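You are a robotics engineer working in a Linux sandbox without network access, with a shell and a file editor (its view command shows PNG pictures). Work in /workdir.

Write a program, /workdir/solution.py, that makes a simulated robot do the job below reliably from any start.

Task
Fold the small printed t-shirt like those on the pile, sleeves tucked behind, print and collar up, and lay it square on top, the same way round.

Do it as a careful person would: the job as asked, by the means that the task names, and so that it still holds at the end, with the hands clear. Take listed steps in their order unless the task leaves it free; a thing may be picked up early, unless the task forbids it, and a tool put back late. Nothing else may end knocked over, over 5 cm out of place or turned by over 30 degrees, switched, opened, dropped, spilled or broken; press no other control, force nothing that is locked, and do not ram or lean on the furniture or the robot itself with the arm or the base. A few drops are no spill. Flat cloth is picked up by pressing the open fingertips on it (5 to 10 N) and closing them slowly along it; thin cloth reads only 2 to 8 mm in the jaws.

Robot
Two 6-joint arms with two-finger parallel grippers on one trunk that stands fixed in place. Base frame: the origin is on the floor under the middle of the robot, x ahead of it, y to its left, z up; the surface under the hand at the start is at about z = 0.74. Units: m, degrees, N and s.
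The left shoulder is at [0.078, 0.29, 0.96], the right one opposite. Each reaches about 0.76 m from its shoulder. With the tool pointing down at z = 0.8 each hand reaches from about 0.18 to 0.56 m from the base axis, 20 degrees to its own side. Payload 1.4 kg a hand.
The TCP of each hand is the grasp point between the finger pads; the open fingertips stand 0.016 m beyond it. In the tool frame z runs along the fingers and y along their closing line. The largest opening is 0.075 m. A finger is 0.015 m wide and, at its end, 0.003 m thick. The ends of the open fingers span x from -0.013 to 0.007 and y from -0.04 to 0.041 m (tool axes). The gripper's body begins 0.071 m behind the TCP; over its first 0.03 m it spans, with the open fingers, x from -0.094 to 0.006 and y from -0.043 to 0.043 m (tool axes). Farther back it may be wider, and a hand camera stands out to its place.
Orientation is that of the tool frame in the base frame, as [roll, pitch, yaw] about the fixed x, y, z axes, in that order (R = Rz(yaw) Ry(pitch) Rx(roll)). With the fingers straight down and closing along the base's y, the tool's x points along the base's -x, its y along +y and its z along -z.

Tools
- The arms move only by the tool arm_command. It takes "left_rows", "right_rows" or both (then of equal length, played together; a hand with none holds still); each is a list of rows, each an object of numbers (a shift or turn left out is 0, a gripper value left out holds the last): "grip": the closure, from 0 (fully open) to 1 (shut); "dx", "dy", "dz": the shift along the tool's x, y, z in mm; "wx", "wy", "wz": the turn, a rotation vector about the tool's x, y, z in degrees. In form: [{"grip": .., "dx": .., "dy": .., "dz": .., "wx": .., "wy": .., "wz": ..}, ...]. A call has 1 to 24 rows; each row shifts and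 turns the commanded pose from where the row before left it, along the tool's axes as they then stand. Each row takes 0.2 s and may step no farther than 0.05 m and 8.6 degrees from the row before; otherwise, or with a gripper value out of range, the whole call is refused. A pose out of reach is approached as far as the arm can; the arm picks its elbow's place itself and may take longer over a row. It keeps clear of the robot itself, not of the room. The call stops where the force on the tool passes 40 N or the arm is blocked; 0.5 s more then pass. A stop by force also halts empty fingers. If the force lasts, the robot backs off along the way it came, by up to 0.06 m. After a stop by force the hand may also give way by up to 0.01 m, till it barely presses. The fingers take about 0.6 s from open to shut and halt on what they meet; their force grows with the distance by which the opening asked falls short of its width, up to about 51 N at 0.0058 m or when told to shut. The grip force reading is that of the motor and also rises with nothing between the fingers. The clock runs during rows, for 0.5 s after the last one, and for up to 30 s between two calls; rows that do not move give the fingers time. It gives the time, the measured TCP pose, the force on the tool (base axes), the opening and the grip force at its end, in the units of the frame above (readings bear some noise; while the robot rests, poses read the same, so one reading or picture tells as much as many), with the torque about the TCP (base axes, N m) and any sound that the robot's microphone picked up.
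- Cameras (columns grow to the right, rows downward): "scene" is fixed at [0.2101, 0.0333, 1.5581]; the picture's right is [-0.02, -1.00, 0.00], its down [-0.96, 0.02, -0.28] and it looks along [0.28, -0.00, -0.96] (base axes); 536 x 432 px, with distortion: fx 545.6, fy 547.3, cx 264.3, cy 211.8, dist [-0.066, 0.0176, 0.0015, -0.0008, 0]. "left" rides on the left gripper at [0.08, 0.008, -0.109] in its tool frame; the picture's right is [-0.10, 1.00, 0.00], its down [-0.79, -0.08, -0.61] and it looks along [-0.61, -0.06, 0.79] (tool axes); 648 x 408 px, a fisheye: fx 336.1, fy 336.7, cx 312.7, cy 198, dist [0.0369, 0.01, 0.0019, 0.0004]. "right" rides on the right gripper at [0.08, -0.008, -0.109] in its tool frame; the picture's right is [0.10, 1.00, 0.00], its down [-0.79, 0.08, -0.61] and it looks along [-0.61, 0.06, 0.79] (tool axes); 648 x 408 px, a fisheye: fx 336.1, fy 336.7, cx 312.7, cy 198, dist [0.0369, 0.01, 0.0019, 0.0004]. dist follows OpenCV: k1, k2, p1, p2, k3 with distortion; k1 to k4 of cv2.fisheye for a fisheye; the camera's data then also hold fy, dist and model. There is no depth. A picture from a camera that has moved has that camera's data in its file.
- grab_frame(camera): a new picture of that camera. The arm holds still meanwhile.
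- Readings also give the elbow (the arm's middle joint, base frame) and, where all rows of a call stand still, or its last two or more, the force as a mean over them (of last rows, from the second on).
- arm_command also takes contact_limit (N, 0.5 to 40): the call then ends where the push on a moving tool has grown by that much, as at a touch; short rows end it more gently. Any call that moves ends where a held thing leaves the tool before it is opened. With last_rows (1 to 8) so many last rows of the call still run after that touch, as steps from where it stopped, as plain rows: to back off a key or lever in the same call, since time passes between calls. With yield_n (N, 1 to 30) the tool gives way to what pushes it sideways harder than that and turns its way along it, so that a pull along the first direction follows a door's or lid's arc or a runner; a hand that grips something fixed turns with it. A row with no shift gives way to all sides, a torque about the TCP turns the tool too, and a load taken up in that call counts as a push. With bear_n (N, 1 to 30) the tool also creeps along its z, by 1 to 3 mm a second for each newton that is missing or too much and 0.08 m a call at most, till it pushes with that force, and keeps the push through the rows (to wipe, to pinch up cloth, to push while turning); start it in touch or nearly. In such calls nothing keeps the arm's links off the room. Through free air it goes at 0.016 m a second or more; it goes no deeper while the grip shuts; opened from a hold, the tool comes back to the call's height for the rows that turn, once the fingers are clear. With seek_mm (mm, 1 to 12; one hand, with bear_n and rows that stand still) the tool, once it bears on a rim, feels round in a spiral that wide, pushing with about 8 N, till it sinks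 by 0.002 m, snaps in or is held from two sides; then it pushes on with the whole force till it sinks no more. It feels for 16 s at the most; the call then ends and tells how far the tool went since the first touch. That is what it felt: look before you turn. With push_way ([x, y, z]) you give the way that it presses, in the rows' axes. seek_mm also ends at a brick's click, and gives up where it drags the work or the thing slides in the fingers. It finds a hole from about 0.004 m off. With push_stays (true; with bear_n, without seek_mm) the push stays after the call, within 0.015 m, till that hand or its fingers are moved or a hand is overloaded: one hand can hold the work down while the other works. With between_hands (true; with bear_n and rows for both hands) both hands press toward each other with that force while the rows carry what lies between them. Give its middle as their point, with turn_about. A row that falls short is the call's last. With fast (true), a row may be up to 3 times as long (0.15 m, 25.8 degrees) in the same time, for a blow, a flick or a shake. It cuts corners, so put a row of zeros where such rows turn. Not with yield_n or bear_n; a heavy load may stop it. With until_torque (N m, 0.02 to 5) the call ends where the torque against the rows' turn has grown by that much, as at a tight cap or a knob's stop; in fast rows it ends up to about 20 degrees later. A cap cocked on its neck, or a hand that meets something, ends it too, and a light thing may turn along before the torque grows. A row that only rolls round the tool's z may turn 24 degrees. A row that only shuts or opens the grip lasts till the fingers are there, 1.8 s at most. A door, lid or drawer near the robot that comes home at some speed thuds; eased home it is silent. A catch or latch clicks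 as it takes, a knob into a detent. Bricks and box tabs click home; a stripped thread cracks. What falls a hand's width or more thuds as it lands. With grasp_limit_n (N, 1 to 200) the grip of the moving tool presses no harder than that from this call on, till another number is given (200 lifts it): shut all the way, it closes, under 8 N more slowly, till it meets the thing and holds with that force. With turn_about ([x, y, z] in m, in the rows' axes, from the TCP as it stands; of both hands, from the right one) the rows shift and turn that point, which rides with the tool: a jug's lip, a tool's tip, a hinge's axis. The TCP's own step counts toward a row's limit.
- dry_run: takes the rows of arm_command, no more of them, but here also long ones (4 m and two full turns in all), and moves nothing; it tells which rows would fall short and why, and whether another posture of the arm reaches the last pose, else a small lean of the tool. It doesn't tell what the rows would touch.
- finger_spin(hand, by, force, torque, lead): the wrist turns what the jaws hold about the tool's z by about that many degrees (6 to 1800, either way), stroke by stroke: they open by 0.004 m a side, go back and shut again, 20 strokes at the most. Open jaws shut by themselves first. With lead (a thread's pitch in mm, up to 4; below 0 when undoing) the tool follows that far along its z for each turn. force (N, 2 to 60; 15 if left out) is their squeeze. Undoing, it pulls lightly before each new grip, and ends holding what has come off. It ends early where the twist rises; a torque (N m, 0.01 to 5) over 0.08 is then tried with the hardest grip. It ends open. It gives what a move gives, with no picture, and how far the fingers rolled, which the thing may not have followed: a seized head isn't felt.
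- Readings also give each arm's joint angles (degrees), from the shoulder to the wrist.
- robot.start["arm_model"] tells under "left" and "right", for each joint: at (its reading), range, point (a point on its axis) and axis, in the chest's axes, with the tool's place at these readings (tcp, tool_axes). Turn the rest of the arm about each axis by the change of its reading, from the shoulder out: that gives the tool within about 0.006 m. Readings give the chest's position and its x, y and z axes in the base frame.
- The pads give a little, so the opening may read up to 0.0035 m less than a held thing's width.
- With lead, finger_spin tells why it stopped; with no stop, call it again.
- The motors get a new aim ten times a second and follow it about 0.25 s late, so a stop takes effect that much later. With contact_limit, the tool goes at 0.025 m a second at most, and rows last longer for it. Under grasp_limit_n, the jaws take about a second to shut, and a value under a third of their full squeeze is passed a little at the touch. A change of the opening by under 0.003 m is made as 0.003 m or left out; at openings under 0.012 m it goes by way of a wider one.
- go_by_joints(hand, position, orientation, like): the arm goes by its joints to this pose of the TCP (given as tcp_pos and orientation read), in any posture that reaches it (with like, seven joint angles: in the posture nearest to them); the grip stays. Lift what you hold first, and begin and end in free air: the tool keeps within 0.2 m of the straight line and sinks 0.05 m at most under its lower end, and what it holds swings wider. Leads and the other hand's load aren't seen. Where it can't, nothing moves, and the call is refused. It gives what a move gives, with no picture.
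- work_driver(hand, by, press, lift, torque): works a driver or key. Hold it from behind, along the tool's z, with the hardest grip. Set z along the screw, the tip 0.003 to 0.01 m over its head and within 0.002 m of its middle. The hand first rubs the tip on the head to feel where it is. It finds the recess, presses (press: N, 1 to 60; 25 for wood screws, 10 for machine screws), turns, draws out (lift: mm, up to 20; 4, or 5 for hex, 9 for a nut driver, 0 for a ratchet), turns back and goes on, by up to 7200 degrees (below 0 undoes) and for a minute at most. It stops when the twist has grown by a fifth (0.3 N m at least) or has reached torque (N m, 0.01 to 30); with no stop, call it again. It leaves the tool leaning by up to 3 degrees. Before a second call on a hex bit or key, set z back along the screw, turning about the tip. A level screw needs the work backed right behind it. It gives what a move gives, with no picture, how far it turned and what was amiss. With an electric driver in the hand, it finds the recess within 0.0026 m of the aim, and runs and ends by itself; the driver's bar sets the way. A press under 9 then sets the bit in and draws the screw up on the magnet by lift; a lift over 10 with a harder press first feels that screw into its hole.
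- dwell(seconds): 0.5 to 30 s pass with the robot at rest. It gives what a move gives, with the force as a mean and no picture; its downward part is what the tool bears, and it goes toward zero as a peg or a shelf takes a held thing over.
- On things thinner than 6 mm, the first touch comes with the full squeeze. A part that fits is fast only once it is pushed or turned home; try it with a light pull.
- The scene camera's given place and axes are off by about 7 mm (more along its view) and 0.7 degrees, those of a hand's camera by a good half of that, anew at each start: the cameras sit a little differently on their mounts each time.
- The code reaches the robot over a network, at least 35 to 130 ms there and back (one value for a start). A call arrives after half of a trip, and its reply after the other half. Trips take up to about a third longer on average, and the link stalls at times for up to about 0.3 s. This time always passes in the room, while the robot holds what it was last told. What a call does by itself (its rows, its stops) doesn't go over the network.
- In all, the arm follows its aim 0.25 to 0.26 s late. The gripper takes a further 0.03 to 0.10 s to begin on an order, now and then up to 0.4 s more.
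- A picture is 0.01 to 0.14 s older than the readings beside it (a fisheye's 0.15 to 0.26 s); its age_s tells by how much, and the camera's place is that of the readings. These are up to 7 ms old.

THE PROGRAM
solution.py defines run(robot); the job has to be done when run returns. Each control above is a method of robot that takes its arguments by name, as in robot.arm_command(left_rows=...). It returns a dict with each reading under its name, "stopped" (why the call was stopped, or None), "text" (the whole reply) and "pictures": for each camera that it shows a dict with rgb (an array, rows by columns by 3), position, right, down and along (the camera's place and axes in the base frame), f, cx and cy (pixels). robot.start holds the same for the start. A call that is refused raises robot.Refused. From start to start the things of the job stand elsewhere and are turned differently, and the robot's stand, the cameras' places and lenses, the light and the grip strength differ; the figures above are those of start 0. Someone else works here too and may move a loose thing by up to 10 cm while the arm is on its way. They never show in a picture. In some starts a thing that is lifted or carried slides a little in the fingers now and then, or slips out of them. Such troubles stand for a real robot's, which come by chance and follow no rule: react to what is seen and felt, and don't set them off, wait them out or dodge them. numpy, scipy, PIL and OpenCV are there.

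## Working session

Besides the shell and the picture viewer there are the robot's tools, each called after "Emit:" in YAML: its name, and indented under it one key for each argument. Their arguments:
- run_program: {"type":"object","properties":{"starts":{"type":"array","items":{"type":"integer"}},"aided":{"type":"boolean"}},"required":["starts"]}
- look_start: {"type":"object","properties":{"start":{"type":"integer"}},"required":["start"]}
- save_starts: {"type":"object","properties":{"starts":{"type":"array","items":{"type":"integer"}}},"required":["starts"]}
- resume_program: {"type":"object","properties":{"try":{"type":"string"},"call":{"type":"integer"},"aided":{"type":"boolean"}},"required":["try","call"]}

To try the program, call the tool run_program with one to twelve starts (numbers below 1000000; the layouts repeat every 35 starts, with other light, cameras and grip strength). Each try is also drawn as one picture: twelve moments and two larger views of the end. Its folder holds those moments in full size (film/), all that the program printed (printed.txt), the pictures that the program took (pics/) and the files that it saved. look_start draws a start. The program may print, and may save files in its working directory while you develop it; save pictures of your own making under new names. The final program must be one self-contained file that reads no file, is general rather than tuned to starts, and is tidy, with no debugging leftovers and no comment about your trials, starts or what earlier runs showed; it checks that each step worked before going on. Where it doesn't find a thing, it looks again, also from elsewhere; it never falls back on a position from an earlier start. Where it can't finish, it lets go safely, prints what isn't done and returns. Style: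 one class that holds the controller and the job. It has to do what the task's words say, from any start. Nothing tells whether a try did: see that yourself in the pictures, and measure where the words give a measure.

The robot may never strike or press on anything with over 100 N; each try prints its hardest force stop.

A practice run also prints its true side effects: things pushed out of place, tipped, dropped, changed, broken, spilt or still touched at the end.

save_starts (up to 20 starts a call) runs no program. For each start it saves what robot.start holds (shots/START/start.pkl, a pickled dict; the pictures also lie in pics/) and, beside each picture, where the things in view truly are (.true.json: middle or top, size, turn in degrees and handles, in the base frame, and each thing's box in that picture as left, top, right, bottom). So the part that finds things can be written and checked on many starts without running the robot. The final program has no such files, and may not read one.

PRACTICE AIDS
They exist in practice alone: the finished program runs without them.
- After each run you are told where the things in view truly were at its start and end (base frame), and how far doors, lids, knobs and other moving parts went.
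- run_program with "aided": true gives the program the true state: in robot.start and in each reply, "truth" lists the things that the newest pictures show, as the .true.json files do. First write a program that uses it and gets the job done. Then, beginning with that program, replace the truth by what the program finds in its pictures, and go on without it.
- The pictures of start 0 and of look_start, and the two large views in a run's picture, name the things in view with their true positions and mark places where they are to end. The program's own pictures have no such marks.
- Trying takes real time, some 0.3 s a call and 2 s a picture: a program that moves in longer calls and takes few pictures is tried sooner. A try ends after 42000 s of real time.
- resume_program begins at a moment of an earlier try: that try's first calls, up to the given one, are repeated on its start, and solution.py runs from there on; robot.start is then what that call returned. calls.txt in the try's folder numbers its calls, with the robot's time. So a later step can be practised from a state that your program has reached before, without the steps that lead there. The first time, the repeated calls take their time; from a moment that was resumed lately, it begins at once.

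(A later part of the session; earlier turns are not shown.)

View /workdir/dev/sheet.png

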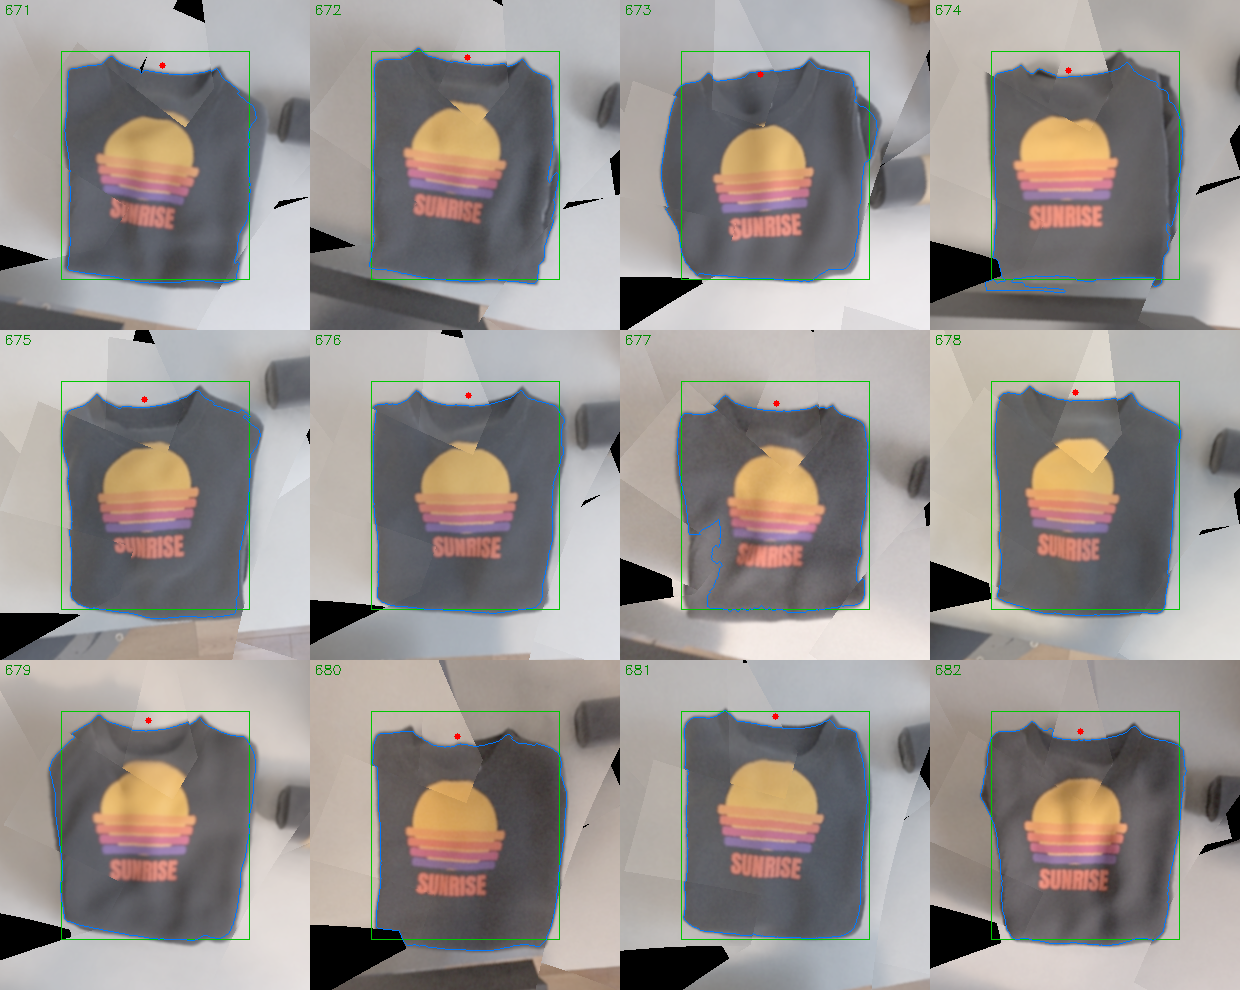

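View /workdir/runs/061_start673/film.png

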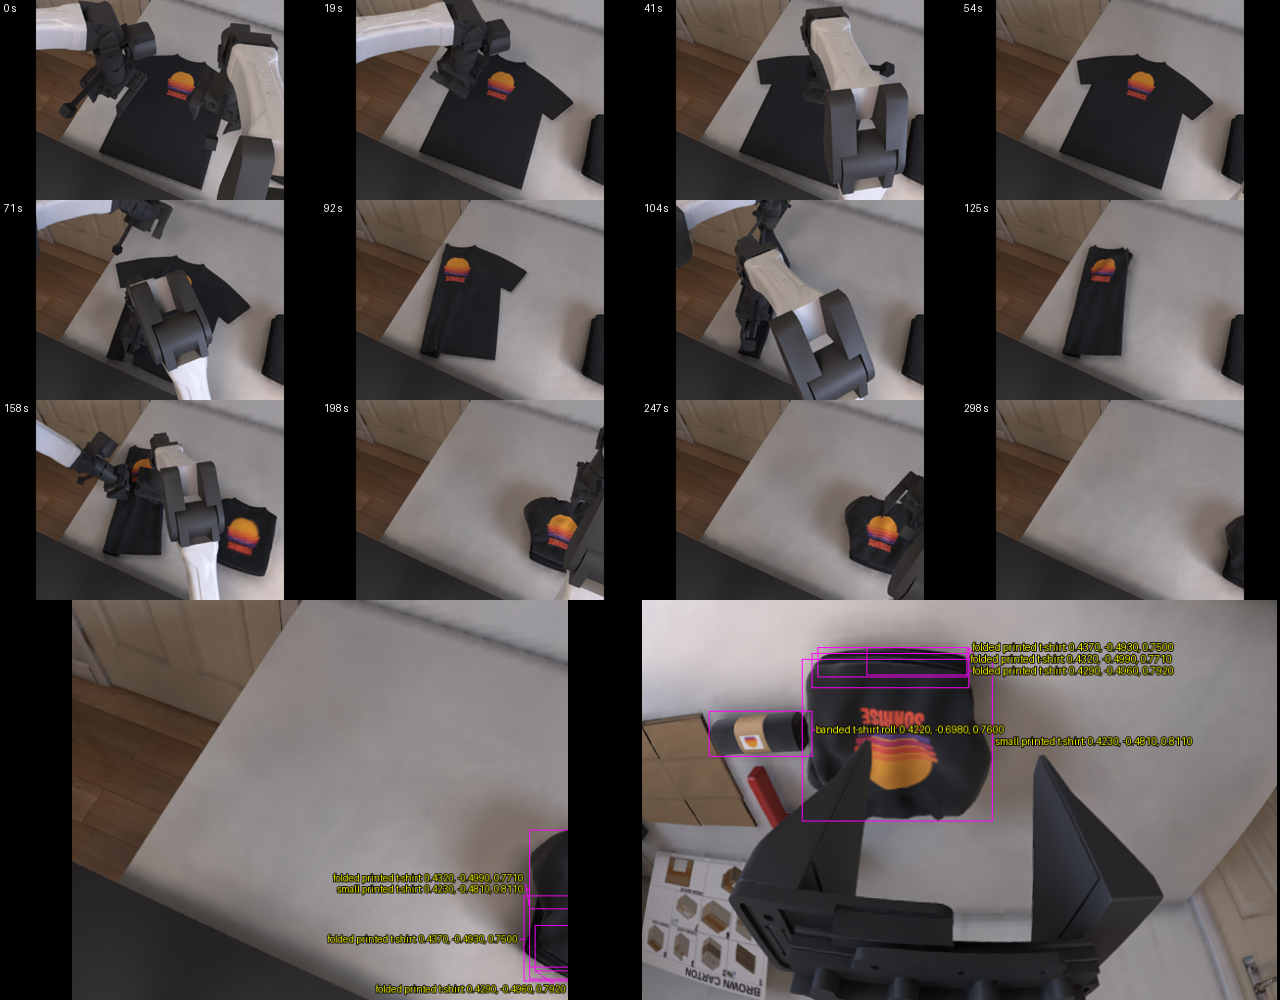

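```bash
cd /workdir; ls; ls dev src; cmp solution.py solution_060.py && echo same; wc solution.py
```

```text
__pycache__
dev
pics
runs
shots
solution.py
solution_030.py
solution_034.py
solution_041.py
solution_052.py
solution_060.py
src
src_021
src_028
src_029
src_030
src_034
src_041
src_050
src_052
src_060
start0
dev:
base.py
bk.py
bk2.py
build.sh
cal0.py
cal1.py
cal2.py
cal3.py
cal4.py
cal5.py
cal6.py
coll.pkl
coll.py
coll2.py
devsub.py
dz.py
ed.py
edg.py
edg2.py
ends.txt
ev.py
ev2.py
evo.py
fake.py
fake_more.py
fin.py
fin2.py
flap.py
fric.py
geo.py
kin.py
lay.py
lk.py
m_a.png
m_b.png
m_c.png
mkres.py
mont.py
mont2.py
multi.py
novars.py
off.py
p1.py
p10.py
p11.py
p12.py
p2.py
p3.py
p4.py
p5.py
p6.py
p7.py
p8.py
p9.py
piles.py
pin.py
r1.py
r2.py
r3.py
r3a.py
r4.py
r5.py
r6.py
raw.py
raw2.py
raw_sheet.png
rb.sh
reg.npy
replay.py
res_head.py
roll.py
rp2.py
rp3.py
s1.png
s2.png
seq.py
seq2.py
sheet.png
sheet.py
shots.py
skew.py
states.py
steps.py
stiff.py
summ.py
t1.py
t10.py
t11.py
t12.py
t13.py
t14.py
t15.py
t16.py
t17.py
t18.py
t19.py
t2.py
t20.py
t21.py
t22.py
t23.py
t24.py
t25.py
t26.py
t27.py
t28.py
t29.py
t3.py
t30.py
t31.py
t32.py
t33.py
t34.py
t35.py
t36.py
t4.py
t5.py
t6.py
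t7.py
t8.py
t9.py
t_right_a.png
t_right_b.png
t_right_c.png
t_scene_a.png
t_scene_b.png
t_scene_c.png
tops.py
tr.py
tr2.py
v1.py
v10.py
v2.py
v3.py
v4.py
v5.py
v6.py
v7.py
v8.py
v9.py
vw.py

src:
a_head.py
b_arms.py
c_eyes.py
d_job.py
z_run.py
same
 1073  7195 58071 solution.py
```

```bash
cd /workdir; sed -n 1,420p solution.py
```

```text
"""Folds the small printed t-shirt and lays it on the pile of folded ones.

The shirt stays print up throughout. Both hands pinch it on a fold line, lift it and lay it down
again so that what hangs on the other side ends underneath: first one side, then the other, and
last the lower half, on the pile. There it is stroked straight and patted flat. A pile that both
hands can't reach is slid nearer for this and then back to its place.

The soft arms' errors are first measured with the hands' cameras against the flat shirt's outline.

A frame is (x, y, heading in degrees) on the table. In it, u runs toward the collar and v to the left.
"""
import contextlib
import functools
import itertools
import re

import cv2
import numpy as np
from scipy import ndimage
from scipy.spatial.transform import Rotation

SIDE, OTHER = {'left': 1, 'right': -1}, {'left': 'right', 'right': 'left'}
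TABLE, TABLE_EDGE = 0.742, 0.19
UP = np.array([0.0, 0.0, 1.0])

# The arm: joints in use, margins to their ends, friction and play (rad), stiffness (N m / rad).
JOINTS = [0, 1, 3, 4, 5, 6]
MARGIN = np.radians([[5, 5], [8, 8], [21, 6], [9, 9], [6, 6], [6, 6]])
FRICTION = np.radians([0.3, 1.0, 1.0, 1.9, 1.0, 1.3])
PLAY = np.radians([0, 0, 0, 0.35, 0.35, 0.35])
STIFFNESS = np.array([80, 80, 80, 12, 12, 12.0])
EASY_ELBOW = np.radians(38)
# How a reply tells of a row that fell short: the hand, the row and the distance.
SHORTFALL = re.compile(r'(left|right) hand out of reach.*?row (\d+).*?short by ([\d.]+) m')

# The hand: its largest opening and that before a pinch; in tool axes its fingertips, camera, sight and body's corners.
OPEN, PINCH_OPENING = 0.075, 0.048
TIP = np.array([-0.003, 0, 0.016])
LENS, SIGHT = np.array([0.08, 0, -0.109]), np.array([-0.47, 0, 0.883])
BODY = np.array([(x, side * y, z) for side in (1, -1) for x, y, z in
                 [(0.1, 0.02, -0.12), (0, 0.06, -0.055), (-0.095, 0.058, -0.06), (0, 0.04, -0.14)]])

# The left half of the flat shirt, from the middle of its hem, and of a folded one, from its centre.
FLAT_HALF = [(0, 0), (0, 0.1665), (0.26, 0.168), (0.249, 0.2045), (0.337, 0.2595), (0.346, 0.2523),
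             (0.385, 0.193), (0.406, 0.153), (0.436, 0.0745), (0.441, 0.064), (0.45, 0.054),
             (0.442, 0.041), (0.4345, 0.015), (0.4345, 0)]
FOLDED_HALF = [(-0.113, 0), (-0.11, 0.075), (-0.1, 0.084), (0.08, 0.091), (0.087, 0.087), (0.099, 0.063),
               (0.109, 0.052), (0.1, 0.036), (0.096, 0.012), (0.096, 0)]
HALF_WIDTH, PRINT_U, NECK_U = 0.1665, 0.33, 0.4345
FOLDED_LENGTH, FOLDED_WIDTH, FOLDED_THICKNESS = 0.229, 0.189, 0.021

# How far from the middle the side toward the pile and the other one are folded under at the chest (u),
# how much less for each metre toward the collar, and how high the first and the second side are lifted.
FOLD_LINES, CHEST_U, TAPER, LIFTS = (0.087, 0.075), 0.26, 0.025, (0.19, 0.155)
# Where on these lines the hem and the shoulder are pinched (u), and where the hem is best worked on (x).
HEM_U, SHOULDER_U, HEM_X = 0.022, 0.4, 0.235
# The length from the last fold to the neck, how far from the middle that fold is pinched,
# and the least opening of jaws that hold the tucked side as well.
UPPER_LENGTH, FOLD_PINCH, ALL_LAYERS = 0.228, 0.049, 0.0036
FOLD_U = NECK_U - UPPER_LENGTH
# The tilts of the hand next to the pile and of the other one at that pinch, and their roll inward after it;
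# how much roll a long reach may add, and how much is taken off for each degree beyond that.
FOLD_TILTS, FOLD_ROLLS, SPARE_ROLL, EASING = (22, 40), (23, 30), 6, 1.3
# How much lower a side that was tucked first is held by the arm that reaches across, and the other side higher.
DROOP = 0.005
# How far above the pile's top the folded shirt is pressed, and how hard to stroke it and to pat it down.
TOP_LEVEL, STROKE_FORCE, PAT_FORCE = 0.014, 2.5, 4
# Where the collar's middle lies in the frame of the print on a folded shirt; the least hollow
# and the highest bump of a smooth neckline; and how far cloth may stick out over the pile's edge.
COLLAR, HOLLOW, BUMP, OVERHANG = (0.06, 0.004), 0.001, 0.0045, 0.015
# Where a stroke begins on a shoulder (u, and v from the collar), the least and the most that it moves the cloth,
# and how far the fingers go for these.
SHOULDER, STROKES = (0.065, 0.053), ((0, 0.02), (0.008, 0.035))
# How far off the middle the upper half may lie, how far out (v) its edges may be stroked,
# and how much one stroke after the other adds for a buckled collar.
LEEWAY, FARTHEST_EDGE, COLLAR_SLACKS = 0.006, 0.107, (0.016, 0.014, 0.01, 0, 0)
# How far from its base an arm can press on the table, and how far it can carry.
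PINCH_REACH, CARRY_REACH = 0.645, 0.745
# Where (x) a far pile is brought, and how slanted a push from its side may be.
PILE_X, SLANT = 0.425, 0.5

# Where (x, and y toward its own side) and with what yaw and tilt a hand looks for the flat shirt and for the pile.
SHIRT_VIEWS = ((0.45, 0.04, -20, -10), (0.53, 0, 30, 22), (0.46, 0.16, 0, -5), (0.46, 0.3, 30, -5))
PILE_VIEWS = ((0.38, 0.38, 30, -5), (0.46, 0.25, 30, -5), (0.4, 0.53, 30, -5), (0.46, 0.05, 30, -5))
# The points (x, y) of a view from above, and the brightness that the table is given in it.
CELL = 0.002
GRID = np.dstack(np.meshgrid(np.arange(0.1, 0.9, CELL), np.arange(-0.75, 0.75, CELL), indexing='ij'))
GREY = 150

# The estimated errors, as parts of one vector. A hand's are those of its joints (6), of the arm's
# place (3) and of its camera's mount (6). THING is the frame and height of what is looked at.
SCENE, THING, JITTER = slice(0, 6), slice(6, 10), slice(10, 16)
ERRORS = {'left': slice(16, 31), 'right': slice(31, 46)}


class Trouble(Exception):
    """A step didn't work."""


class Blocked(Trouble):
    """An arm couldn't follow its rows."""


def title(step):
    return step.__name__.replace('_', ' ')


def spin(vector):
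    return cv2.Rodrigues(np.asarray(vector, float))[0]


def unspin(matrix):
    return cv2.Rodrigues(matrix)[0].ravel()


def way(heading):
    return np.array([np.cos(np.radians(heading)), np.sin(np.radians(heading))])


def heading_of(vector):
    return np.degrees(np.arctan2(vector[1], vector[0]))


def place(frame, u, v=0.0):
    """Base x and y of the frame's points (u, v)."""
    return frame[:2] + np.multiply.outer(u, way(frame[2])) + np.multiply.outer(v, way(frame[2] + 90))


def local(frame, points):
    """The (u, v) of points in the frame."""
    return (points[..., :2] - frame[:2]) @ np.array([way(frame[2]), way(frame[2] + 90)]).T


def shifted(frame, u, v=0.0, turn=0.0):
    return np.r_[place(frame, u, v), frame[2] + turn]


def hand_for(point):
    """The hand on that point's side."""
    return 'left' if point[1] > 0 else 'right'


def leaned(axes, heading, degrees):
    """Tool axes with the fingertips swung from straight down toward that heading."""
    return spin(np.r_[way(heading - 90), 0] * np.radians(degrees)) @ axes


def tool(yaw, tilt=0.0):
    """Tool axes for jaws that close across the heading yaw, with the fingers tilted along it."""
    return leaned(spin(UP * np.radians(yaw)) @ np.diag([-1.0, 1, -1]), yaw, tilt)


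def whole(half):
    """The closed outline of which the left half is given."""
    return np.vstack([half, np.multiply(half[-2::-1], [1, -1])])


def edge_points(half, spacing=0.006):
    """Points along an outline and their outward normals."""
    corners, points, normals = whole(half), [], []
    for start, end in zip(corners[:-1], corners[1:]):
        along = end - start
        count = int(np.linalg.norm(along) / spacing)
        points += [start + (k + 0.5) / count * along for k in range(count)]
        normals += [np.array([-along[1], along[0]]) / np.linalg.norm(along)] * count
    return np.array(points), np.array(normals)


def project(picture, points):
    """Pixels of points in the base frame; far outside the picture where the lens doesn't see them."""
    x, y, z = ((points - picture['position']) @ picture[axis] for axis in ('right', 'down', 'along'))
    k = picture['dist']
    if picture['model'] == 'fisheye':
        radius = np.maximum(np.hypot(x, y), 1e-9)
        angle = np.arctan2(radius, z)
        gain = angle * np.polyval([k[3], k[2], k[1], k[0], 1], angle ** 2) / radius
        column, row, seen = x * gain, y * gain, angle < 1.35
    else:
        a, b = x / np.maximum(z, 1e-3), y / np.maximum(z, 1e-3)
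        square = a * a + b * b
        gain = np.polyval([k[4], k[1], k[0], 1], square)
        column = a * gain + 2 * k[2] * a * b + k[3] * (square + 2 * a * a)
        row = b * gain + k[2] * (square + 2 * b * b) + 2 * k[3] * a * b
        seen = square < 1
    pixels = np.stack([picture['f'] * column + picture['cx'], picture['fy'] * row + picture['cy']], -1)
    return np.where(seen[..., None], pixels, -1000.0)


def sample(picture, pixels):
    """The picture's colours at these pixels; NaN outside it and on a hand camera's own open fingers."""
    columns, rows = pixels[..., 0].astype('f4'), pixels[..., 1].astype('f4')
    colours = cv2.remap(picture['smooth'], columns, rows, cv2.INTER_LINEAR, borderValue=[np.nan] * 3)
    if picture['model'] == 'fisheye':
        aside, below = np.abs(columns - picture['cx']), rows - picture['cy']
        colours[(below > 85) | (aside > 58) & (below > np.maximum(1.15 * aside - 185, -55))] = np.nan
    return colours


def top_view(picture, height):
    """The picture's colours at the points of the grid, taken to lie at that height."""
    return sample(picture, project(picture, np.dstack([GRID, np.full(GRID.shape[:2], height)])))


def filled(view, more):
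    """The view from above with its gaps filled from another one."""
    return np.where(np.isnan(view), more, view)


def find_edges(picture, points, normals, reach):
    """Looks across each point's edge, within reach pixels, for a step from dark to light.

    Gives which were found, the direction looked in, and the edge's place along that direction.
    """
    pixels = project(picture, points)
    along = project(picture, points + 0.002 * np.cross(UP, normals)) - pixels
    across = along[:, ::-1] * [-1, 1] / np.maximum(np.linalg.norm(along, axis=1, keepdims=True), 1e-9)
    offsets = np.arange(-reach - 3, reach + 4.0)
    light = sample(picture, pixels[:, None] + offsets[:, None] * across[:, None]).max(-1)
    steps = np.nan_to_num((light[:, 4:-2] - light[:, 2:-4]) * (light[:, 6:] + 8 > 1.45 * (light[:, :-6] + 8)))
    steps *= 1 - 0.5 * (offsets[3:-3] / reach) ** 2
    best = np.clip(steps.argmax(1), 1, 2 * reach - 1)
    before, peak, after = (steps[np.arange(len(best)), best + k] for k in (-1, 0, 1))
    found = (np.minimum(before, after) > 0) & (peak >= np.maximum(before, after))
    offset = best - reach + 0.5 * (before - after) / np.minimum(before - 2 * peak + after, -1e-6)
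    return found & np.isfinite(light[:, reach + 3]), across, (pixels * across).sum(1) + offset


def find_prints(view):
    """The coloured prints on dark cloth that a view from above shows.

    Gives for each its frame (the yellow end is the collar's) and the cloth's brightness.
    """
    def square(side):
        return np.ones((2 * int(side / CELL / 2) + 1,) * 2, 'u1')

    view = np.nan_to_num(view)
    light = view.max(-1)
    colour = light - view.min(-1)
    vivid = (colour > 0.5 * light) & (colour > 45)
    labels, _ = ndimage.label(cv2.morphologyEx(vivid.astype('u1'), cv2.MORPH_CLOSE, square(0.02)))
    areas, prints = np.bincount(labels.ravel()) * CELL ** 2, []
    for label in np.flatnonzero((areas > 0.002) & (areas < 0.016)):
        blob = labels == label
        inner, outer = (cv2.dilate(blob.astype('u1'), square(side)) for side in (0.02, 0.045))
        rim = (outer > inner) & (light > 0)
        if rim.any() and np.percentile(light[rim], 75) < 0.5 * np.percentile(light[blob], 75):
            warm, yellow = (np.average(GRID[blob], 0, np.maximum(view[blob, k] - view[blob, 2], 1e-3)) for k in (0, 1))
            prints.append((np.r_[warm, heading_of(yellow - warm)], np.median(light[rim])))
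    return prints


def nearest_print(view, point):
    """The one of these prints that is nearest to the point, or None if none is near it."""
    prints = [(np.linalg.norm(mark[:2] - point[:2]), mark, level) for mark, level in find_prints(view)]
    distance, mark, level = min(prints, key=lambda found: found[0], default=(np.inf, None, None))
    return (mark, level) if distance < 0.14 else None


def dark_cloth(view, core, allowed):
    """The allowed cells of an evened view that the dark cloth covers which lies in the core cells."""
    light = view.max(-1)
    seen = light[core & np.isfinite(light)]
    level = np.percentile(seen, 15) if len(seen) else GREY
    labels, _ = ndimage.label(ndimage.binary_opening((light < 0.65 * level + 0.3 * GREY) & allowed, iterations=2))
    if level > GREY / 2 or not labels[core].any():
        return np.zeros_like(core)
    return labels == np.bincount(labels[core & (labels > 0)]).argmax()


def neckline(u, v):
    """The depth of the neckline's hollow and the height of a bump in it, for cloth points with v from its middle."""
    line = np.array([u[np.abs(v - across) < 0.002].max(initial=0) for across in np.linspace(-0.064, 0.064, 33)])
    hollow = min(line[:8].max(), line[-8:].max()) - np.median(line[13:20])
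    return hollow, (line[11:-11] - (line[7:-15] + line[15:-7]) / 2).max()


def beyond_edges(frame, points):
    """How far points lie outside a folded shirt with this frame."""
    return (np.abs(local(frame, points)) - [FOLDED_LENGTH / 2, FOLDED_WIDTH / 2]).max(-1)


class ShirtFolder:
    """The controller of the two arms, what their cameras measure, and the job."""

    def __init__(self, robot):
        self.robot, self.reading = robot, robot.start
        self.arms = {hand: self.arm_from(robot.start['arm_model'][hand]) for hand in SIDE}
        self.errors, self.doubt = np.zeros(46), np.zeros((46, 46))
        self.doubt[SCENE, SCENE] = np.diag([0.007, 0.007, 0.012, 0.012, 0.012, 0.012]) ** 2
        for hand in SIDE:
            spread = np.diag(np.r_[np.radians([0.3, 0.2, 0.25, 2.8, 1.6, 2.2]), [0.004] * 3, [0.003] * 3, [0.005] * 3])
            # The fingertips are nearly where they read in the posture of the start.
            spread[6:9, 3:6] = -self.chain(hand, self.joints(hand))[2][:3, 3:] @ spread[3:6, 3:6]
            self.doubt[ERRORS[hand], ERRORS[hand]] = spread @ spread.T
        # The shirt's frame and the hand that takes its shoulders; the pile's frame, its top and where it belongs.
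        self.shirt, self.far, self.pile, self.top, self.home = None, None, None, None, None
        # Where the hands have pinched the cloth, and the cells of the grid that the scene camera isn't trusted for.
        self.spots, self.blind = {}, np.zeros(GRID.shape[:2], bool)
        self.commanded, self.goal, self.posture, self.pressing = {}, {}, {}, {}
        self.slack = {hand: np.zeros(6) for hand in SIDE}
        self.start_from_reading(SIDE)

    # ---- The arms ----

    def arm_from(self, model):
        chest = np.array(self.reading['chest position'])
        limits = np.radians(np.array(model['range'])[JOINTS])
        axes = np.array(model['axis'])[JOINTS]
        tool_axes = spin(unspin(np.array(model['tool_axes']).T))
        return {'at': np.radians(np.array(model['at'])[JOINTS]), 'points': np.array(model['point'])[JOINTS] + chest,
                'axes': axes / np.linalg.norm(axes, axis=1, keepdims=True), 'tool': tool_axes,
                'tip': model['tcp'] + chest + tool_axes @ TIP,
                'low': limits[:, 0] + MARGIN[:, 0], 'high': limits[:, 1] - MARGIN[:, 1]}

    def joints(self, hand):
        return np.radians(np.array(self.reading[hand + '_joint angles'])[JOINTS])

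    def chain(self, hand, joints):
        """The fingertips' place, the tool's axes and their Jacobian, as the motors would read them."""
        arm = self.arms[hand]
        turn, shift, points, axes = np.eye(3), np.zeros(3), [], []
        for axis, point, angle in zip(arm['axes'], arm['points'], joints - arm['at']):
            points.append(turn @ point + shift)
            axes.append(turn @ axis)
            step = spin(axis * angle)
            turn, shift = turn @ step, shift + turn @ (point - step @ point)
        tip = turn @ arm['tip'] + shift
        return tip, turn @ arm['tool'], np.hstack([np.cross(axes, tip - points), axes]).T

    def true_chain(self, hand, joints, errors=None):
        """The same as they truly are, by the estimated errors."""
        errors = (self.errors if errors is None else errors)[ERRORS[hand]]
        tip, axes, jacobian = self.chain(hand, joints + errors[:6])
        return tip + errors[6:9], axes, jacobian

    def distance(self, hand, point):
        """How far a point lies from the axis of that arm's base."""
        return np.linalg.norm(point[:2] - self.arms[hand]['points'][0, :2])

    def obstacles(self, point):
        """How deep a point lies in the table, the pile, the robot's stand and an arm's base, and the ways out."""
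        yield TABLE + 0.026 - point[2], UP
        if self.pile is not None:
            yield min(self.top + 0.026 - point[2], 0.02 - beyond_edges(self.pile, point)), UP
        depths = np.array([0.185 - point[0], 0.46 - abs(point[1]), 0.882 - point[2]])
        face = depths.argmin()
        yield depths[face], np.eye(3)[face] * (np.sign(point[1]) if face == 1 else 1)
        out = np.array([point[0] - 0.055, point[1] - 0.3 * np.sign(point[1]), 0])
        if point[2] < 1.05:
            yield 0.085 - np.linalg.norm(out), out / np.linalg.norm(out)

    def solve(self, hand, tip, axes, joints):
        """Joint angles that put the fingertips there. The tool's axes give way to reach and obstacles."""
        low, high = self.arms[hand]['low'], self.arms[hand]['high']
        weights = np.array([1, 1, 1, 0.02, 0.02, 0.02])
        joints = np.clip(joints, low, high)
        for _ in range(60):
            now, now_axes, jacobian = self.true_chain(hand, joints)
            misses = list(weights * np.r_[tip - now, unspin(axes @ now_axes.T)])
            slopes = list(jacobian * weights[:, None])
            if joints[2] < EASY_ELBOW:
                misses.append(0.02 * (EASY_ELBOW - joints[2]))
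                slopes.append(0.02 * np.eye(6)[2])
            for lever in (BODY - TIP) @ now_axes.T:
                for depth, out in self.obstacles(now + lever):
                    if depth > 0:
                        misses.append(0.3 * depth)
                        slopes.append(0.3 * np.r_[out, np.cross(lever, out)] @ jacobian)
            misses, slopes = np.array(misses), np.array(slopes)
            free, step = np.ones(6, bool), np.zeros(6)
            while free.any():
                part = slopes[:, free]
                step[free] = np.linalg.solve(part.T @ part + 1e-4 * np.eye(free.sum()),
                                             part.T @ (misses - slopes[:, ~free] @ step[~free]))
                beyond = free & ((joints + step < low) | (joints + step > high))
                if not beyond.any():
                    break
                step[beyond] = (np.clip(joints + step, low, high) - joints)[beyond]
                free &= ~beyond
            size = np.abs(step).max()
            joints = np.clip(joints + step * min(1, 0.25 / max(size, 1e-9)), low, high)
            if size < 4e-4:
                break
        return joints

    def forced_turn(self, hand, tip, axes):
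        """The turn from these tool axes to the nearest that the hand can have with its fingertips there."""
        return unspin(self.true_chain(hand, self.solve(hand, tip, axes, self.posture[hand]))[1] @ axes.T)

    def start_from_reading(self, hands):
        """Takes the measured poses as the commanded ones, as the robot does after a stop."""
        for hand in hands:
            axes = Rotation.from_euler('xyz', self.reading[hand + '_orientation'], degrees=True).as_matrix()
            self.commanded[hand] = (np.array(self.reading[hand + '_tcp_pos']), axes)
            self.posture[hand], self.pressing[hand] = self.joints(hand), 0.0
            self.goal[hand] = self.true_chain(hand, self.posture[hand])[:2]

    def aim(self, hand, tip, axes, press):
        """The TCP pose to command so that the soft joints come to rest there, pressing down so hard."""
        joints = self.solve(hand, tip, axes, self.posture[hand])
        lever = self.true_chain(hand, joints)[2][2]
        give = -lever / STIFFNESS * min(press, 0.042 / (lever ** 2 / STIFFNESS).sum())
        moved = joints - self.posture[hand] + (give if press > self.pressing[hand] else 0)
        self.slack[hand] = np.clip(self.slack[hand] + moved / np.radians(0.8), -1, 1)
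        self.posture[hand], self.pressing[hand] = joints, press
        tip, axes, _ = self.chain(hand, joints + (FRICTION + PLAY) * self.slack[hand] + give)
        return tip - axes @ TIP, axes

    def rows_to(self, hands, point):
        """The rows that take these hands from their goals to a point of a path, each with the poses it leads to."""
        start = {hand: self.goal[hand] + (self.pressing[hand],) for hand in hands}
        self.goal.update({hand: (np.array(point[hand][0], float), point[hand][1]) for hand in hands if hand in point})
        shift = {hand: self.goal[hand][0] - start[hand][0] for hand in hands}
        turn = {hand: unspin(start[hand][1].T @ self.goal[hand][1]) for hand in hands}
        count = int(np.ceil(max([point.get('rows', 1)]
                                + [np.linalg.norm(shift[hand]) / point.get('step', 0.045) for hand in hands]
                                + [np.linalg.norm(turn[hand]) / np.radians(7) for hand in hands]) - 1e-6))
        grip = {'grip': 1 - point['opening'] / OPEN} if 'opening' in point else {}
        for share in np.arange(1, count + 1) / count:
            steps = {}
```

```bash
cd /workdir; sed -n 420,760p solution.py
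```

```text
            steps = {}
            for hand, (tip, axes, press) in start.items():
                tcp, tcp_axes = self.aim(hand, tip + share * shift[hand], axes @ spin(share * turn[hand]),
                                         press + share * (point.get('press', 0) - press))
                steps[hand] = (tcp - self.commanded[hand][0], unspin(self.commanded[hand][1].T @ tcp_axes))
            parts = 1 + int(max(max(np.linalg.norm(move) / 0.0495, np.linalg.norm(twist) / np.radians(8.5))
                                for move, twist in steps.values()))
            for _ in range(parts):
                row = {}
                for hand, (move, twist) in steps.items():
                    tcp, axes = self.commanded[hand]
                    self.commanded[hand] = (tcp + move / parts, axes @ spin(twist / parts))
                    values = np.r_[1000 * move @ axes, np.degrees(twist)] / parts
                    row[hand] = dict(zip(('dx', 'dy', 'dz', 'wx', 'wy', 'wz'), values.tolist()), **grip)
                yield row, dict(self.commanded)

    def send(self, rows, **options):
        """Plays rows of one or both hands."""
        try:
            self.reading = self.robot.arm_command(**{hand + '_rows': [row[hand] for row in rows] for hand in rows[0]},
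                                                  **options)
            stopped = self.reading['stopped']
        except self.robot.Refused as refusal:
            stopped = str(refusal)
        if stopped:
            self.start_from_reading(SIDE)
            raise (Blocked if 'blocked' in stopped else Trouble)(stopped)

    def move(self, *path):
        """Follows a path of points {hand: (fingertips' place, tool axes)}.

        A point may also give the step (m) or least number of rows to it, the jaws' opening and a press (N).
        Where a row falls short, the path goes on to its next point if the hands have come near this one.
        """
        hands = [hand for hand in SIDE if any(hand in point for point in path)]
        before = dict(self.commanded)
        rows = [(index, *entry) for index, point in enumerate(path) for entry in self.rows_to(hands, point)]
        for call in np.array_split(range(len(rows)), -(-len(rows) // (14 if self.spots else 24))) if rows else ():
            self.send([rows[k][1] for k in call])
            short = SHORTFALL.findall(self.reading['text'])
            if short:
                last = call[0] + int(short[0][1]) - 1
                index, _, poses = rows[last]
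                self.start_from_reading(hands)
                self.commanded = poses
                for hand, _, shortfall in short:
                    tcp, axes = poses[hand]
                    back = (rows[last - 1][2] if last else before)[hand][0] - tcp
                    poses[hand] = (tcp + back * float(shortfall) / max(np.linalg.norm(back), 1e-3), axes)
                    if hand in path[index] and np.linalg.norm(self.goal[hand][0] - path[index][hand][0]) > 0.06:
                        raise Trouble(f'the {hand} hand fell short')
                return self.move(*path[index + 1:])

    def set_jaws(self, hands, opening, **options):
        self.send([{hand: {'grip': 1 - opening / OPEN} for hand in hands}], **options)

    # ---- The cameras ----

    def look(self, camera):
        picture = dict(self.robot.grab_frame(camera=camera)['pictures'][camera], name=camera)
        picture.update({key: np.array(picture[key], float) for key in ('position', 'right', 'down', 'along')})
        picture['smooth'] = cv2.GaussianBlur(picture['rgb'].astype('f4'), (0, 0), 0.9)
        if camera in SIDE:
            picture.update(joints=self.joints(camera), play=PLAY * self.slack[camera])
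        return picture

    def look_at(self, hand, target, yaw, tilt, distance):
        """A picture of the target from that hand, as near this yaw and tilt as it gets, with its camera so far off."""
        axes, back = tool(yaw, tilt), distance * SIGHT + LENS - TIP
        for _ in range(4):
            axes = spin(0.5 * self.forced_turn(hand, target - axes @ back, axes)) @ axes
        pose = {hand: (target - axes @ back, axes), 'opening': OPEN}
        self.move(pose, dict(pose, rows=2))
        return self.look(hand)

    def corrected(self, picture, errors=None):
        """The picture with its camera's place and axes put right by the estimated errors."""
        errors = self.errors if errors is None else errors
        if picture['name'] in SIDE:
            hand, mount = picture['name'], errors[ERRORS[picture['name']]][9:]
            read_tip, read_axes, _ = self.chain(hand, picture['joints'])
            tip, axes, _ = self.true_chain(hand, picture['joints'] - picture['play'] + errors[JITTER], errors)
            position = tip + axes @ (read_axes.T @ (picture['position'] - read_tip) + mount[:3])
            turn = axes @ spin(mount[3:]) @ read_axes.T
        else:
            position, turn = picture['position'] + errors[SCENE][:3], spin(errors[SCENE][3:])
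        return dict(picture, position=position, **{axis: turn @ picture[axis] for axis in ('right', 'down', 'along')})

    def expect(self, frame, height, spread):
        """Makes a new thing the one that is looked at, with the spread of its x, y, heading and height."""
        self.errors[THING] = np.r_[frame, height]
        self.doubt[THING], self.doubt[:, THING] = 0, 0
        self.doubt[THING, THING] = np.diag(spread) ** 2

    def align(self, picture, half, thick=False):
        """Refines the thing's frame and the errors by its outline in the picture; tells whether that fitted.

        Of a thick thing only the edges count whose sides face away from the camera.
        """
        def laid(errors):
            frame, height = errors[THING][:3], errors[THING][3]
            return np.c_[place(frame, *outline.T), np.full(len(outline), height)]

        def offsets(errors):
            return ((project(self.corrected(picture, errors), laid(errors)) * across).sum(1) - edges)[found]

        outline, normals = edge_points(half)
        doubt = self.doubt.copy()
        doubt[JITTER], doubt[:, JITTER] = 0, 0
        doubt[JITTER, JITTER] = np.eye(6) * np.radians(0.25) ** 2
        prior, before = np.linalg.inv(doubt), self.errors.copy()
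        before[JITTER] = 0
        errors = before.copy()
        own = np.r_[THING, JITTER, ERRORS[picture['name']]] if picture['name'] in SIDE else np.r_[THING, SCENE]
        for reach in (45, 35, 25, 15, 8, 5, 4):
            view, points = self.corrected(picture, errors), laid(errors)
            outward = np.c_[place(np.r_[0, 0, errors[THING][2]], *normals.T), np.zeros(len(points))]
            found, across, edges = find_edges(view, points, outward, reach)
            shown = np.isfinite(sample(view, project(view, points)[None])[0, :, 0])
            if thick:
                shown &= ((points - view['position']) * outward).sum(1) > 0.05
            found &= shown
            if found.sum() < 20:
                return False
            scale, slopes = max(0.8, reach / 6), np.zeros((found.sum(), len(errors)))
            misses = offsets(errors)
            for k in own:
                slopes[:, k] = (offsets(errors + 1e-5 * np.eye(len(errors))[k]) - misses) / 1e-5
            for _ in range(3):
                weights = 1 / (1 + (misses / scale) ** 2) / (3 * scale) ** 2
                information = prior + slopes.T @ (slopes * weights[:, None])
                errors -= np.linalg.solve(information, slopes.T @ (weights * misses) + prior @ (errors - before))
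                misses = offsets(errors)
        if (np.abs(misses) < 2).sum() < 0.6 * shown.sum():
            return False
        errors[JITTER] = 0
        self.errors, self.doubt = errors, np.linalg.inv(information)
        return True

    def flat_fit(self, picture):
        """How well the flat shirt's outline, as far as it shows, fits round one of the prints, and in which frame."""
        outline, normals = edge_points(FLAT_HALF)
        view, best = self.corrected(picture), (0.0, None)
        for mark, level in find_prints(top_view(view, TABLE)):
            for turn in range(-30, 31, 2):
                frame = shifted(mark + [0, 0, turn], -PRINT_U)
                rims = np.array([place(frame, *(outline + out * normals).T) for out in (-0.018, 0.018)])
                light = sample(view, project(view, np.dstack([rims, np.full(rims.shape[:2], TABLE)]))).max(-1)
                shown = max(np.isfinite(light).all(0).sum(), len(outline) / 2)
                score = np.sum((light[0] < 1.5 * level) & (light[1] > 1.5 * level)) / shown
                best = max(best, (score, frame), key=lambda pair: pair[0])
        return best

    def even_view(self, picture, height, point):
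        """The picture as seen from above, with the table round that point brought to an even grey."""
        view = top_view(self.corrected(picture), height)
        around = view[(np.linalg.norm(GRID - point, axis=-1) < 0.3) & np.isfinite(view[..., 0])]
        return view * GREY / np.percentile(around, 85, axis=0) if len(around) else view

    def cloth_near(self, frame):
        """The points (x, y) that the shirt covers which lies about in this frame, and how far up (u) it shows.

        What the scene camera doesn't show of its lower half, a hand looks at.
        """
        u, v = np.moveaxis(local(frame, GRID), -1, 0)
        core = (np.abs(u - 0.2) < 0.2) & (np.abs(v) < 0.1)
        allowed = (GRID[..., 0] > TABLE_EDGE) & (beyond_edges(self.pile, GRID) > 0.015)
        view = self.even_view(self.look('scene'), TABLE + 0.006, place(frame, 0.22))
        view[self.blind] = np.nan
        rim = np.searchsorted(GRID[:, 0, 0], TABLE_EDGE + 0.02)
        for _ in range(5):
            cloth = dark_cloth(view, core, allowed)
            # What is dark along the table's edge is cloth only where it goes on over the table.
            cloth[:rim] &= cloth[rim]
            hidden = ndimage.binary_dilation(cloth, iterations=2) & np.isnan(view[..., 0]) & allowed
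            missing = GRID[hidden & (u < 0.23) if cloth.any() else core]
            if len(missing) < 20:
                return GRID[cloth], u[hidden & (u > 0.23) & (np.abs(v) < 0.11)].min(initial=NECK_U)
            target = missing[np.linalg.norm(missing - missing[-1], axis=1) < 0.2].mean(0)
            hand = hand_for(target)
            bearing = heading_of(target - self.arms[hand]['points'][0, :2])
            picture = self.look_at(hand, np.r_[target + 0.05 * way(bearing), TABLE], bearing, 0, 0.34)
            view = filled(view, self.even_view(picture, TABLE + 0.006, place(frame, 0.22)))
            self.move(self.aside(hand))
        raise Trouble("the shirt doesn't show where it was laid")

    def along_edges(self, frame, middle):
        """The shirt's frame by its hem and the line that `middle` makes of its right and left edges (v).

        Also gives its points (x, y) and its widths.
        """
        points, length = self.cloth_near(frame)
        for _ in range(2):
            u, v = local(frame, points).T
            columns = [u[np.abs(v - across) < 0.005] for across in np.arange(-0.05, 0.051, 0.01)]
            hem = np.median([column.min() for column in columns if len(column)] or [u.min()])
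            stations = np.arange(hem + 0.05, min(length - 0.01, hem + 0.39), 0.02)
            rows = [v[np.abs(u - station) < 0.01] for station in stations]
            if len(rows) < 4 or not all(map(len, rows)):
                raise Trouble('the shirt is bunched up')
            slope, offset = np.polyfit(stations - hem, [middle(row.min(), row.max()) for row in rows], 1)
            frame, length = shifted(frame, hem, offset, heading_of([1, slope])), length - hem
        return frame, points, np.array([np.ptp(row) for row in rows])

    # ---- Finding things ----

    def aside(self, *hands):
        """The point of a path at which these hands, or both, are open and out of the scene camera's view."""
        poses = {hand: ([0.3, 0.42 * SIDE[hand], 1.0], tool(10 * SIDE[hand])) for hand in hands or SIDE}
        return dict(poses, opening=OPEN)

    def survey(self, views):
        """Pictures of the table, first from above and then from each hand, in one of these views after another."""
        yield self.look('scene')
        for hand in ('right', 'left'):
            for x, y, yaw, tilt in views:
                yield self.look_at(hand, np.array([x, y * SIDE[hand], TABLE]), yaw * SIDE[hand], tilt, 0.37)
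            self.move(self.aside(hand))

    def find_shirt(self):
        """The frame of the flat shirt."""
        for picture in self.survey(SHIRT_VIEWS):
            score, frame = self.flat_fit(picture)
            if score > 0.5:
                self.expect(frame, TABLE, [0.03, 0.03, 5, 0.001])
                if self.align(picture, FLAT_HALF):
                    if picture['name'] in SIDE:
                        self.move(self.aside())
                    return self.errors[THING][:3].copy()
        raise Trouble('no flat shirt was found')

    def calibrate(self, shirt):
        """Measures the errors of arms and cameras against the flat shirt's outline. Gives its frame anew."""
        for hand, side in SIDE.items():
            fitted = 0
            for u, v, yaw, tilt, distance in ((0.2, 0.04, -20, -10, 0.36), (0.3, 0, 30, 22, 0.34),
                                              (0.36, 0, -10, 32, 0.34), (0.2, 0.02, -55, 8, 0.32),
                                              (0.25, -0.04, -90, 30, 0.33), (0.2, 0.08, -95, -15, 0.34),
                                              (0.12, 0.08, -30, -22, 0.3)):
                target = np.r_[place(shirt, u, v * side), TABLE]
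                fitted += self.align(self.look_at(hand, target, yaw * side, tilt, distance), FLAT_HALF)
            self.move(self.aside(hand))
            if fitted < 3:
                raise Trouble(f"the {hand} hand's camera doesn't make out the shirt")
        return self.errors[THING][:3].copy()

    def calibrate_scene(self, shirt):
        """Does the same for the scene camera, and notes what else is dark to it, so that it isn't taken for cloth."""
        picture = self.look('scene')
        self.align(picture, FLAT_HALF)
        light = self.even_view(picture, TABLE + 0.006, place(shirt, 0.22)).max(-1)
        corners = (place(shirt, *whole(FLAT_HALF).T) - GRID[0, 0]) / CELL
        flat = cv2.fillPoly(np.zeros(light.shape, 'u1'), [np.int32(corners[:, ::-1].round())], 1)
        bare = ~ndimage.binary_dilation(flat, iterations=5) & (GRID[..., 0] > TABLE_EDGE + 0.013)
        self.blind = ndimage.binary_dilation(bare & (light < GREY / 2), iterations=2)

    def views_of(self, pile, top):
        """Pictures from over the pile, by the hand on its side."""
        hand = hand_for(pile)
        for yaw, v in ((70, 0.01), (20, 0), (-60, -0.01)):
            yield self.look_at(hand, np.r_[place(pile, 0, v * SIDE[hand]), top], yaw * SIDE[hand], -20, 0.28)
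        self.move(self.aside())

    def measure_pile(self, pile, top):
        """Measures the frame and height of the pile's top shirt, which is about there. Tells whether it showed."""
        fitted = 0
        for picture in self.views_of(pile, top):
            found = nearest_print(top_view(self.corrected(picture), top), pile)
            if found and not fitted:
                self.expect(found[0], top - FOLDED_THICKNESS / 2, [0.02, 0.02, 10, 0.015])
            if found or fitted:
                fitted += self.align(picture, FOLDED_HALF, thick=True)
        if fitted:
            self.pile, self.top = self.errors[THING][:3].copy(), self.errors[THING][3] + FOLDED_THICKNESS / 2
        return fitted > 0

    def find_pile(self, shirt):
        """Measures the pile where it last was, or else looks for a print other than that of the shirt."""
        if self.pile is not None and self.measure_pile(self.pile, self.top):
            return
        top = TABLE + 3 * FOLDED_THICKNESS
        for picture in self.survey(PILE_VIEWS):
            for mark, _ in find_prints(top_view(self.corrected(picture), top)):
                apart = np.linalg.norm(mark[:2] - place(shirt, PRINT_U)) > 0.15
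                if apart and self.measure_pile(np.r_[mark[:2], 0], top):
                    return
        raise Trouble('no pile was found')

    def fold_line(self, side, u):
        """The v at which that side is folded under, so far up the shirt."""
        return side * (FOLD_LINES[0 if side * self.pile[1] > 0 else 1] - TAPER * (u - CHEST_U))

    def find_tucked(self, shirt, side):
        """The frame of the shirt that is tucked under on that side, by that fold and the hem's other corner."""
        line = self.fold_line(side, PRINT_U) - 0.002 * side
        shirt, points, widths = self.along_edges(shirt, lambda right, left: (left if side > 0 else right) - line)
        if abs(np.median(widths[:8]) - HALF_WIDTH - abs(line)) > 0.05:
            raise Trouble("the shirt's first side isn't tucked under")
        outward = local(shirt, points) @ [-1, -side]
        corner = points[outward > outward.max() - 0.006].mean(0) + place(np.r_[0, 0, shirt[2]], -0.002, -0.002 * side)
        heading = heading_of(place(shirt, PRINT_U) - corner) - side * heading_of([PRINT_U, HALF_WIDTH])
        if abs(heading - shirt[2]) > 12:
            raise Trouble("the shirt's open side doesn't lie flat")
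        return shifted(np.r_[place(shirt, PRINT_U), heading], -PRINT_U)

    def find_strip(self, shirt):
        """The frame of the strip that the shirt is with both sides tucked under."""
        shirt, _, widths = self.along_edges(shirt, lambda right, left: (right + left) / 2)
        if abs(np.median(widths) - sum(FOLD_LINES)) > 0.045:
            raise Trouble("the shirt's second side isn't tucked under")
        return shirt

    def look_at_top(self):
        """The frame of the print on top of the pile, and the points (x, y) of the cloth round it."""
        height = self.top + FOLDED_THICKNESS
        views = [self.even_view(picture, height, self.pile[:2]) for picture in self.views_of(self.pile, height)]
        found = nearest_print(functools.reduce(filled, views), self.pile)
        if not found:
            raise Trouble('no print shows on top of the pile')
        core = beyond_edges(self.pile, GRID) < -0.01
        return found[0], GRID[dark_cloth(np.fmax.reduce(views), core, GRID[..., 0] > TABLE_EDGE + 0.04)]

    # ---- Handling cloth ----

    def reaching(self, hand, point, heading):
        """Tool axes for pressing on that point with the jaws across the heading, tilted as far as the reach needs.

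        Close to the arm's base they are tilted the other way, which keeps the hand's camera off it.
        """
        tilt = np.interp(self.distance(hand, point), [0.15, 0.24, 0.44, 0.57, 0.65], [-27, 0, 0, 30, 40])
        bearing = heading_of(point - self.arms[hand]['points'][0, :2])
        leeway = max(0, tilt - 20)
        return tool(heading + np.clip(bearing - heading, -leeway, leeway), tilt)

    def above(self, spots, height, **more):
        """The point of a path that is so high over these spots {hand: (place on the table, tool axes)}."""
        return dict({hand: (np.r_[point, TABLE + height], axes) for hand, (point, axes) in spots.items()}, **more)

    def raised(self, height, ahead=0.0, **more):
        return dict({hand: (tip + [ahead, 0, height], axes) for hand, (tip, axes) in self.goal.items()}, **more)
```

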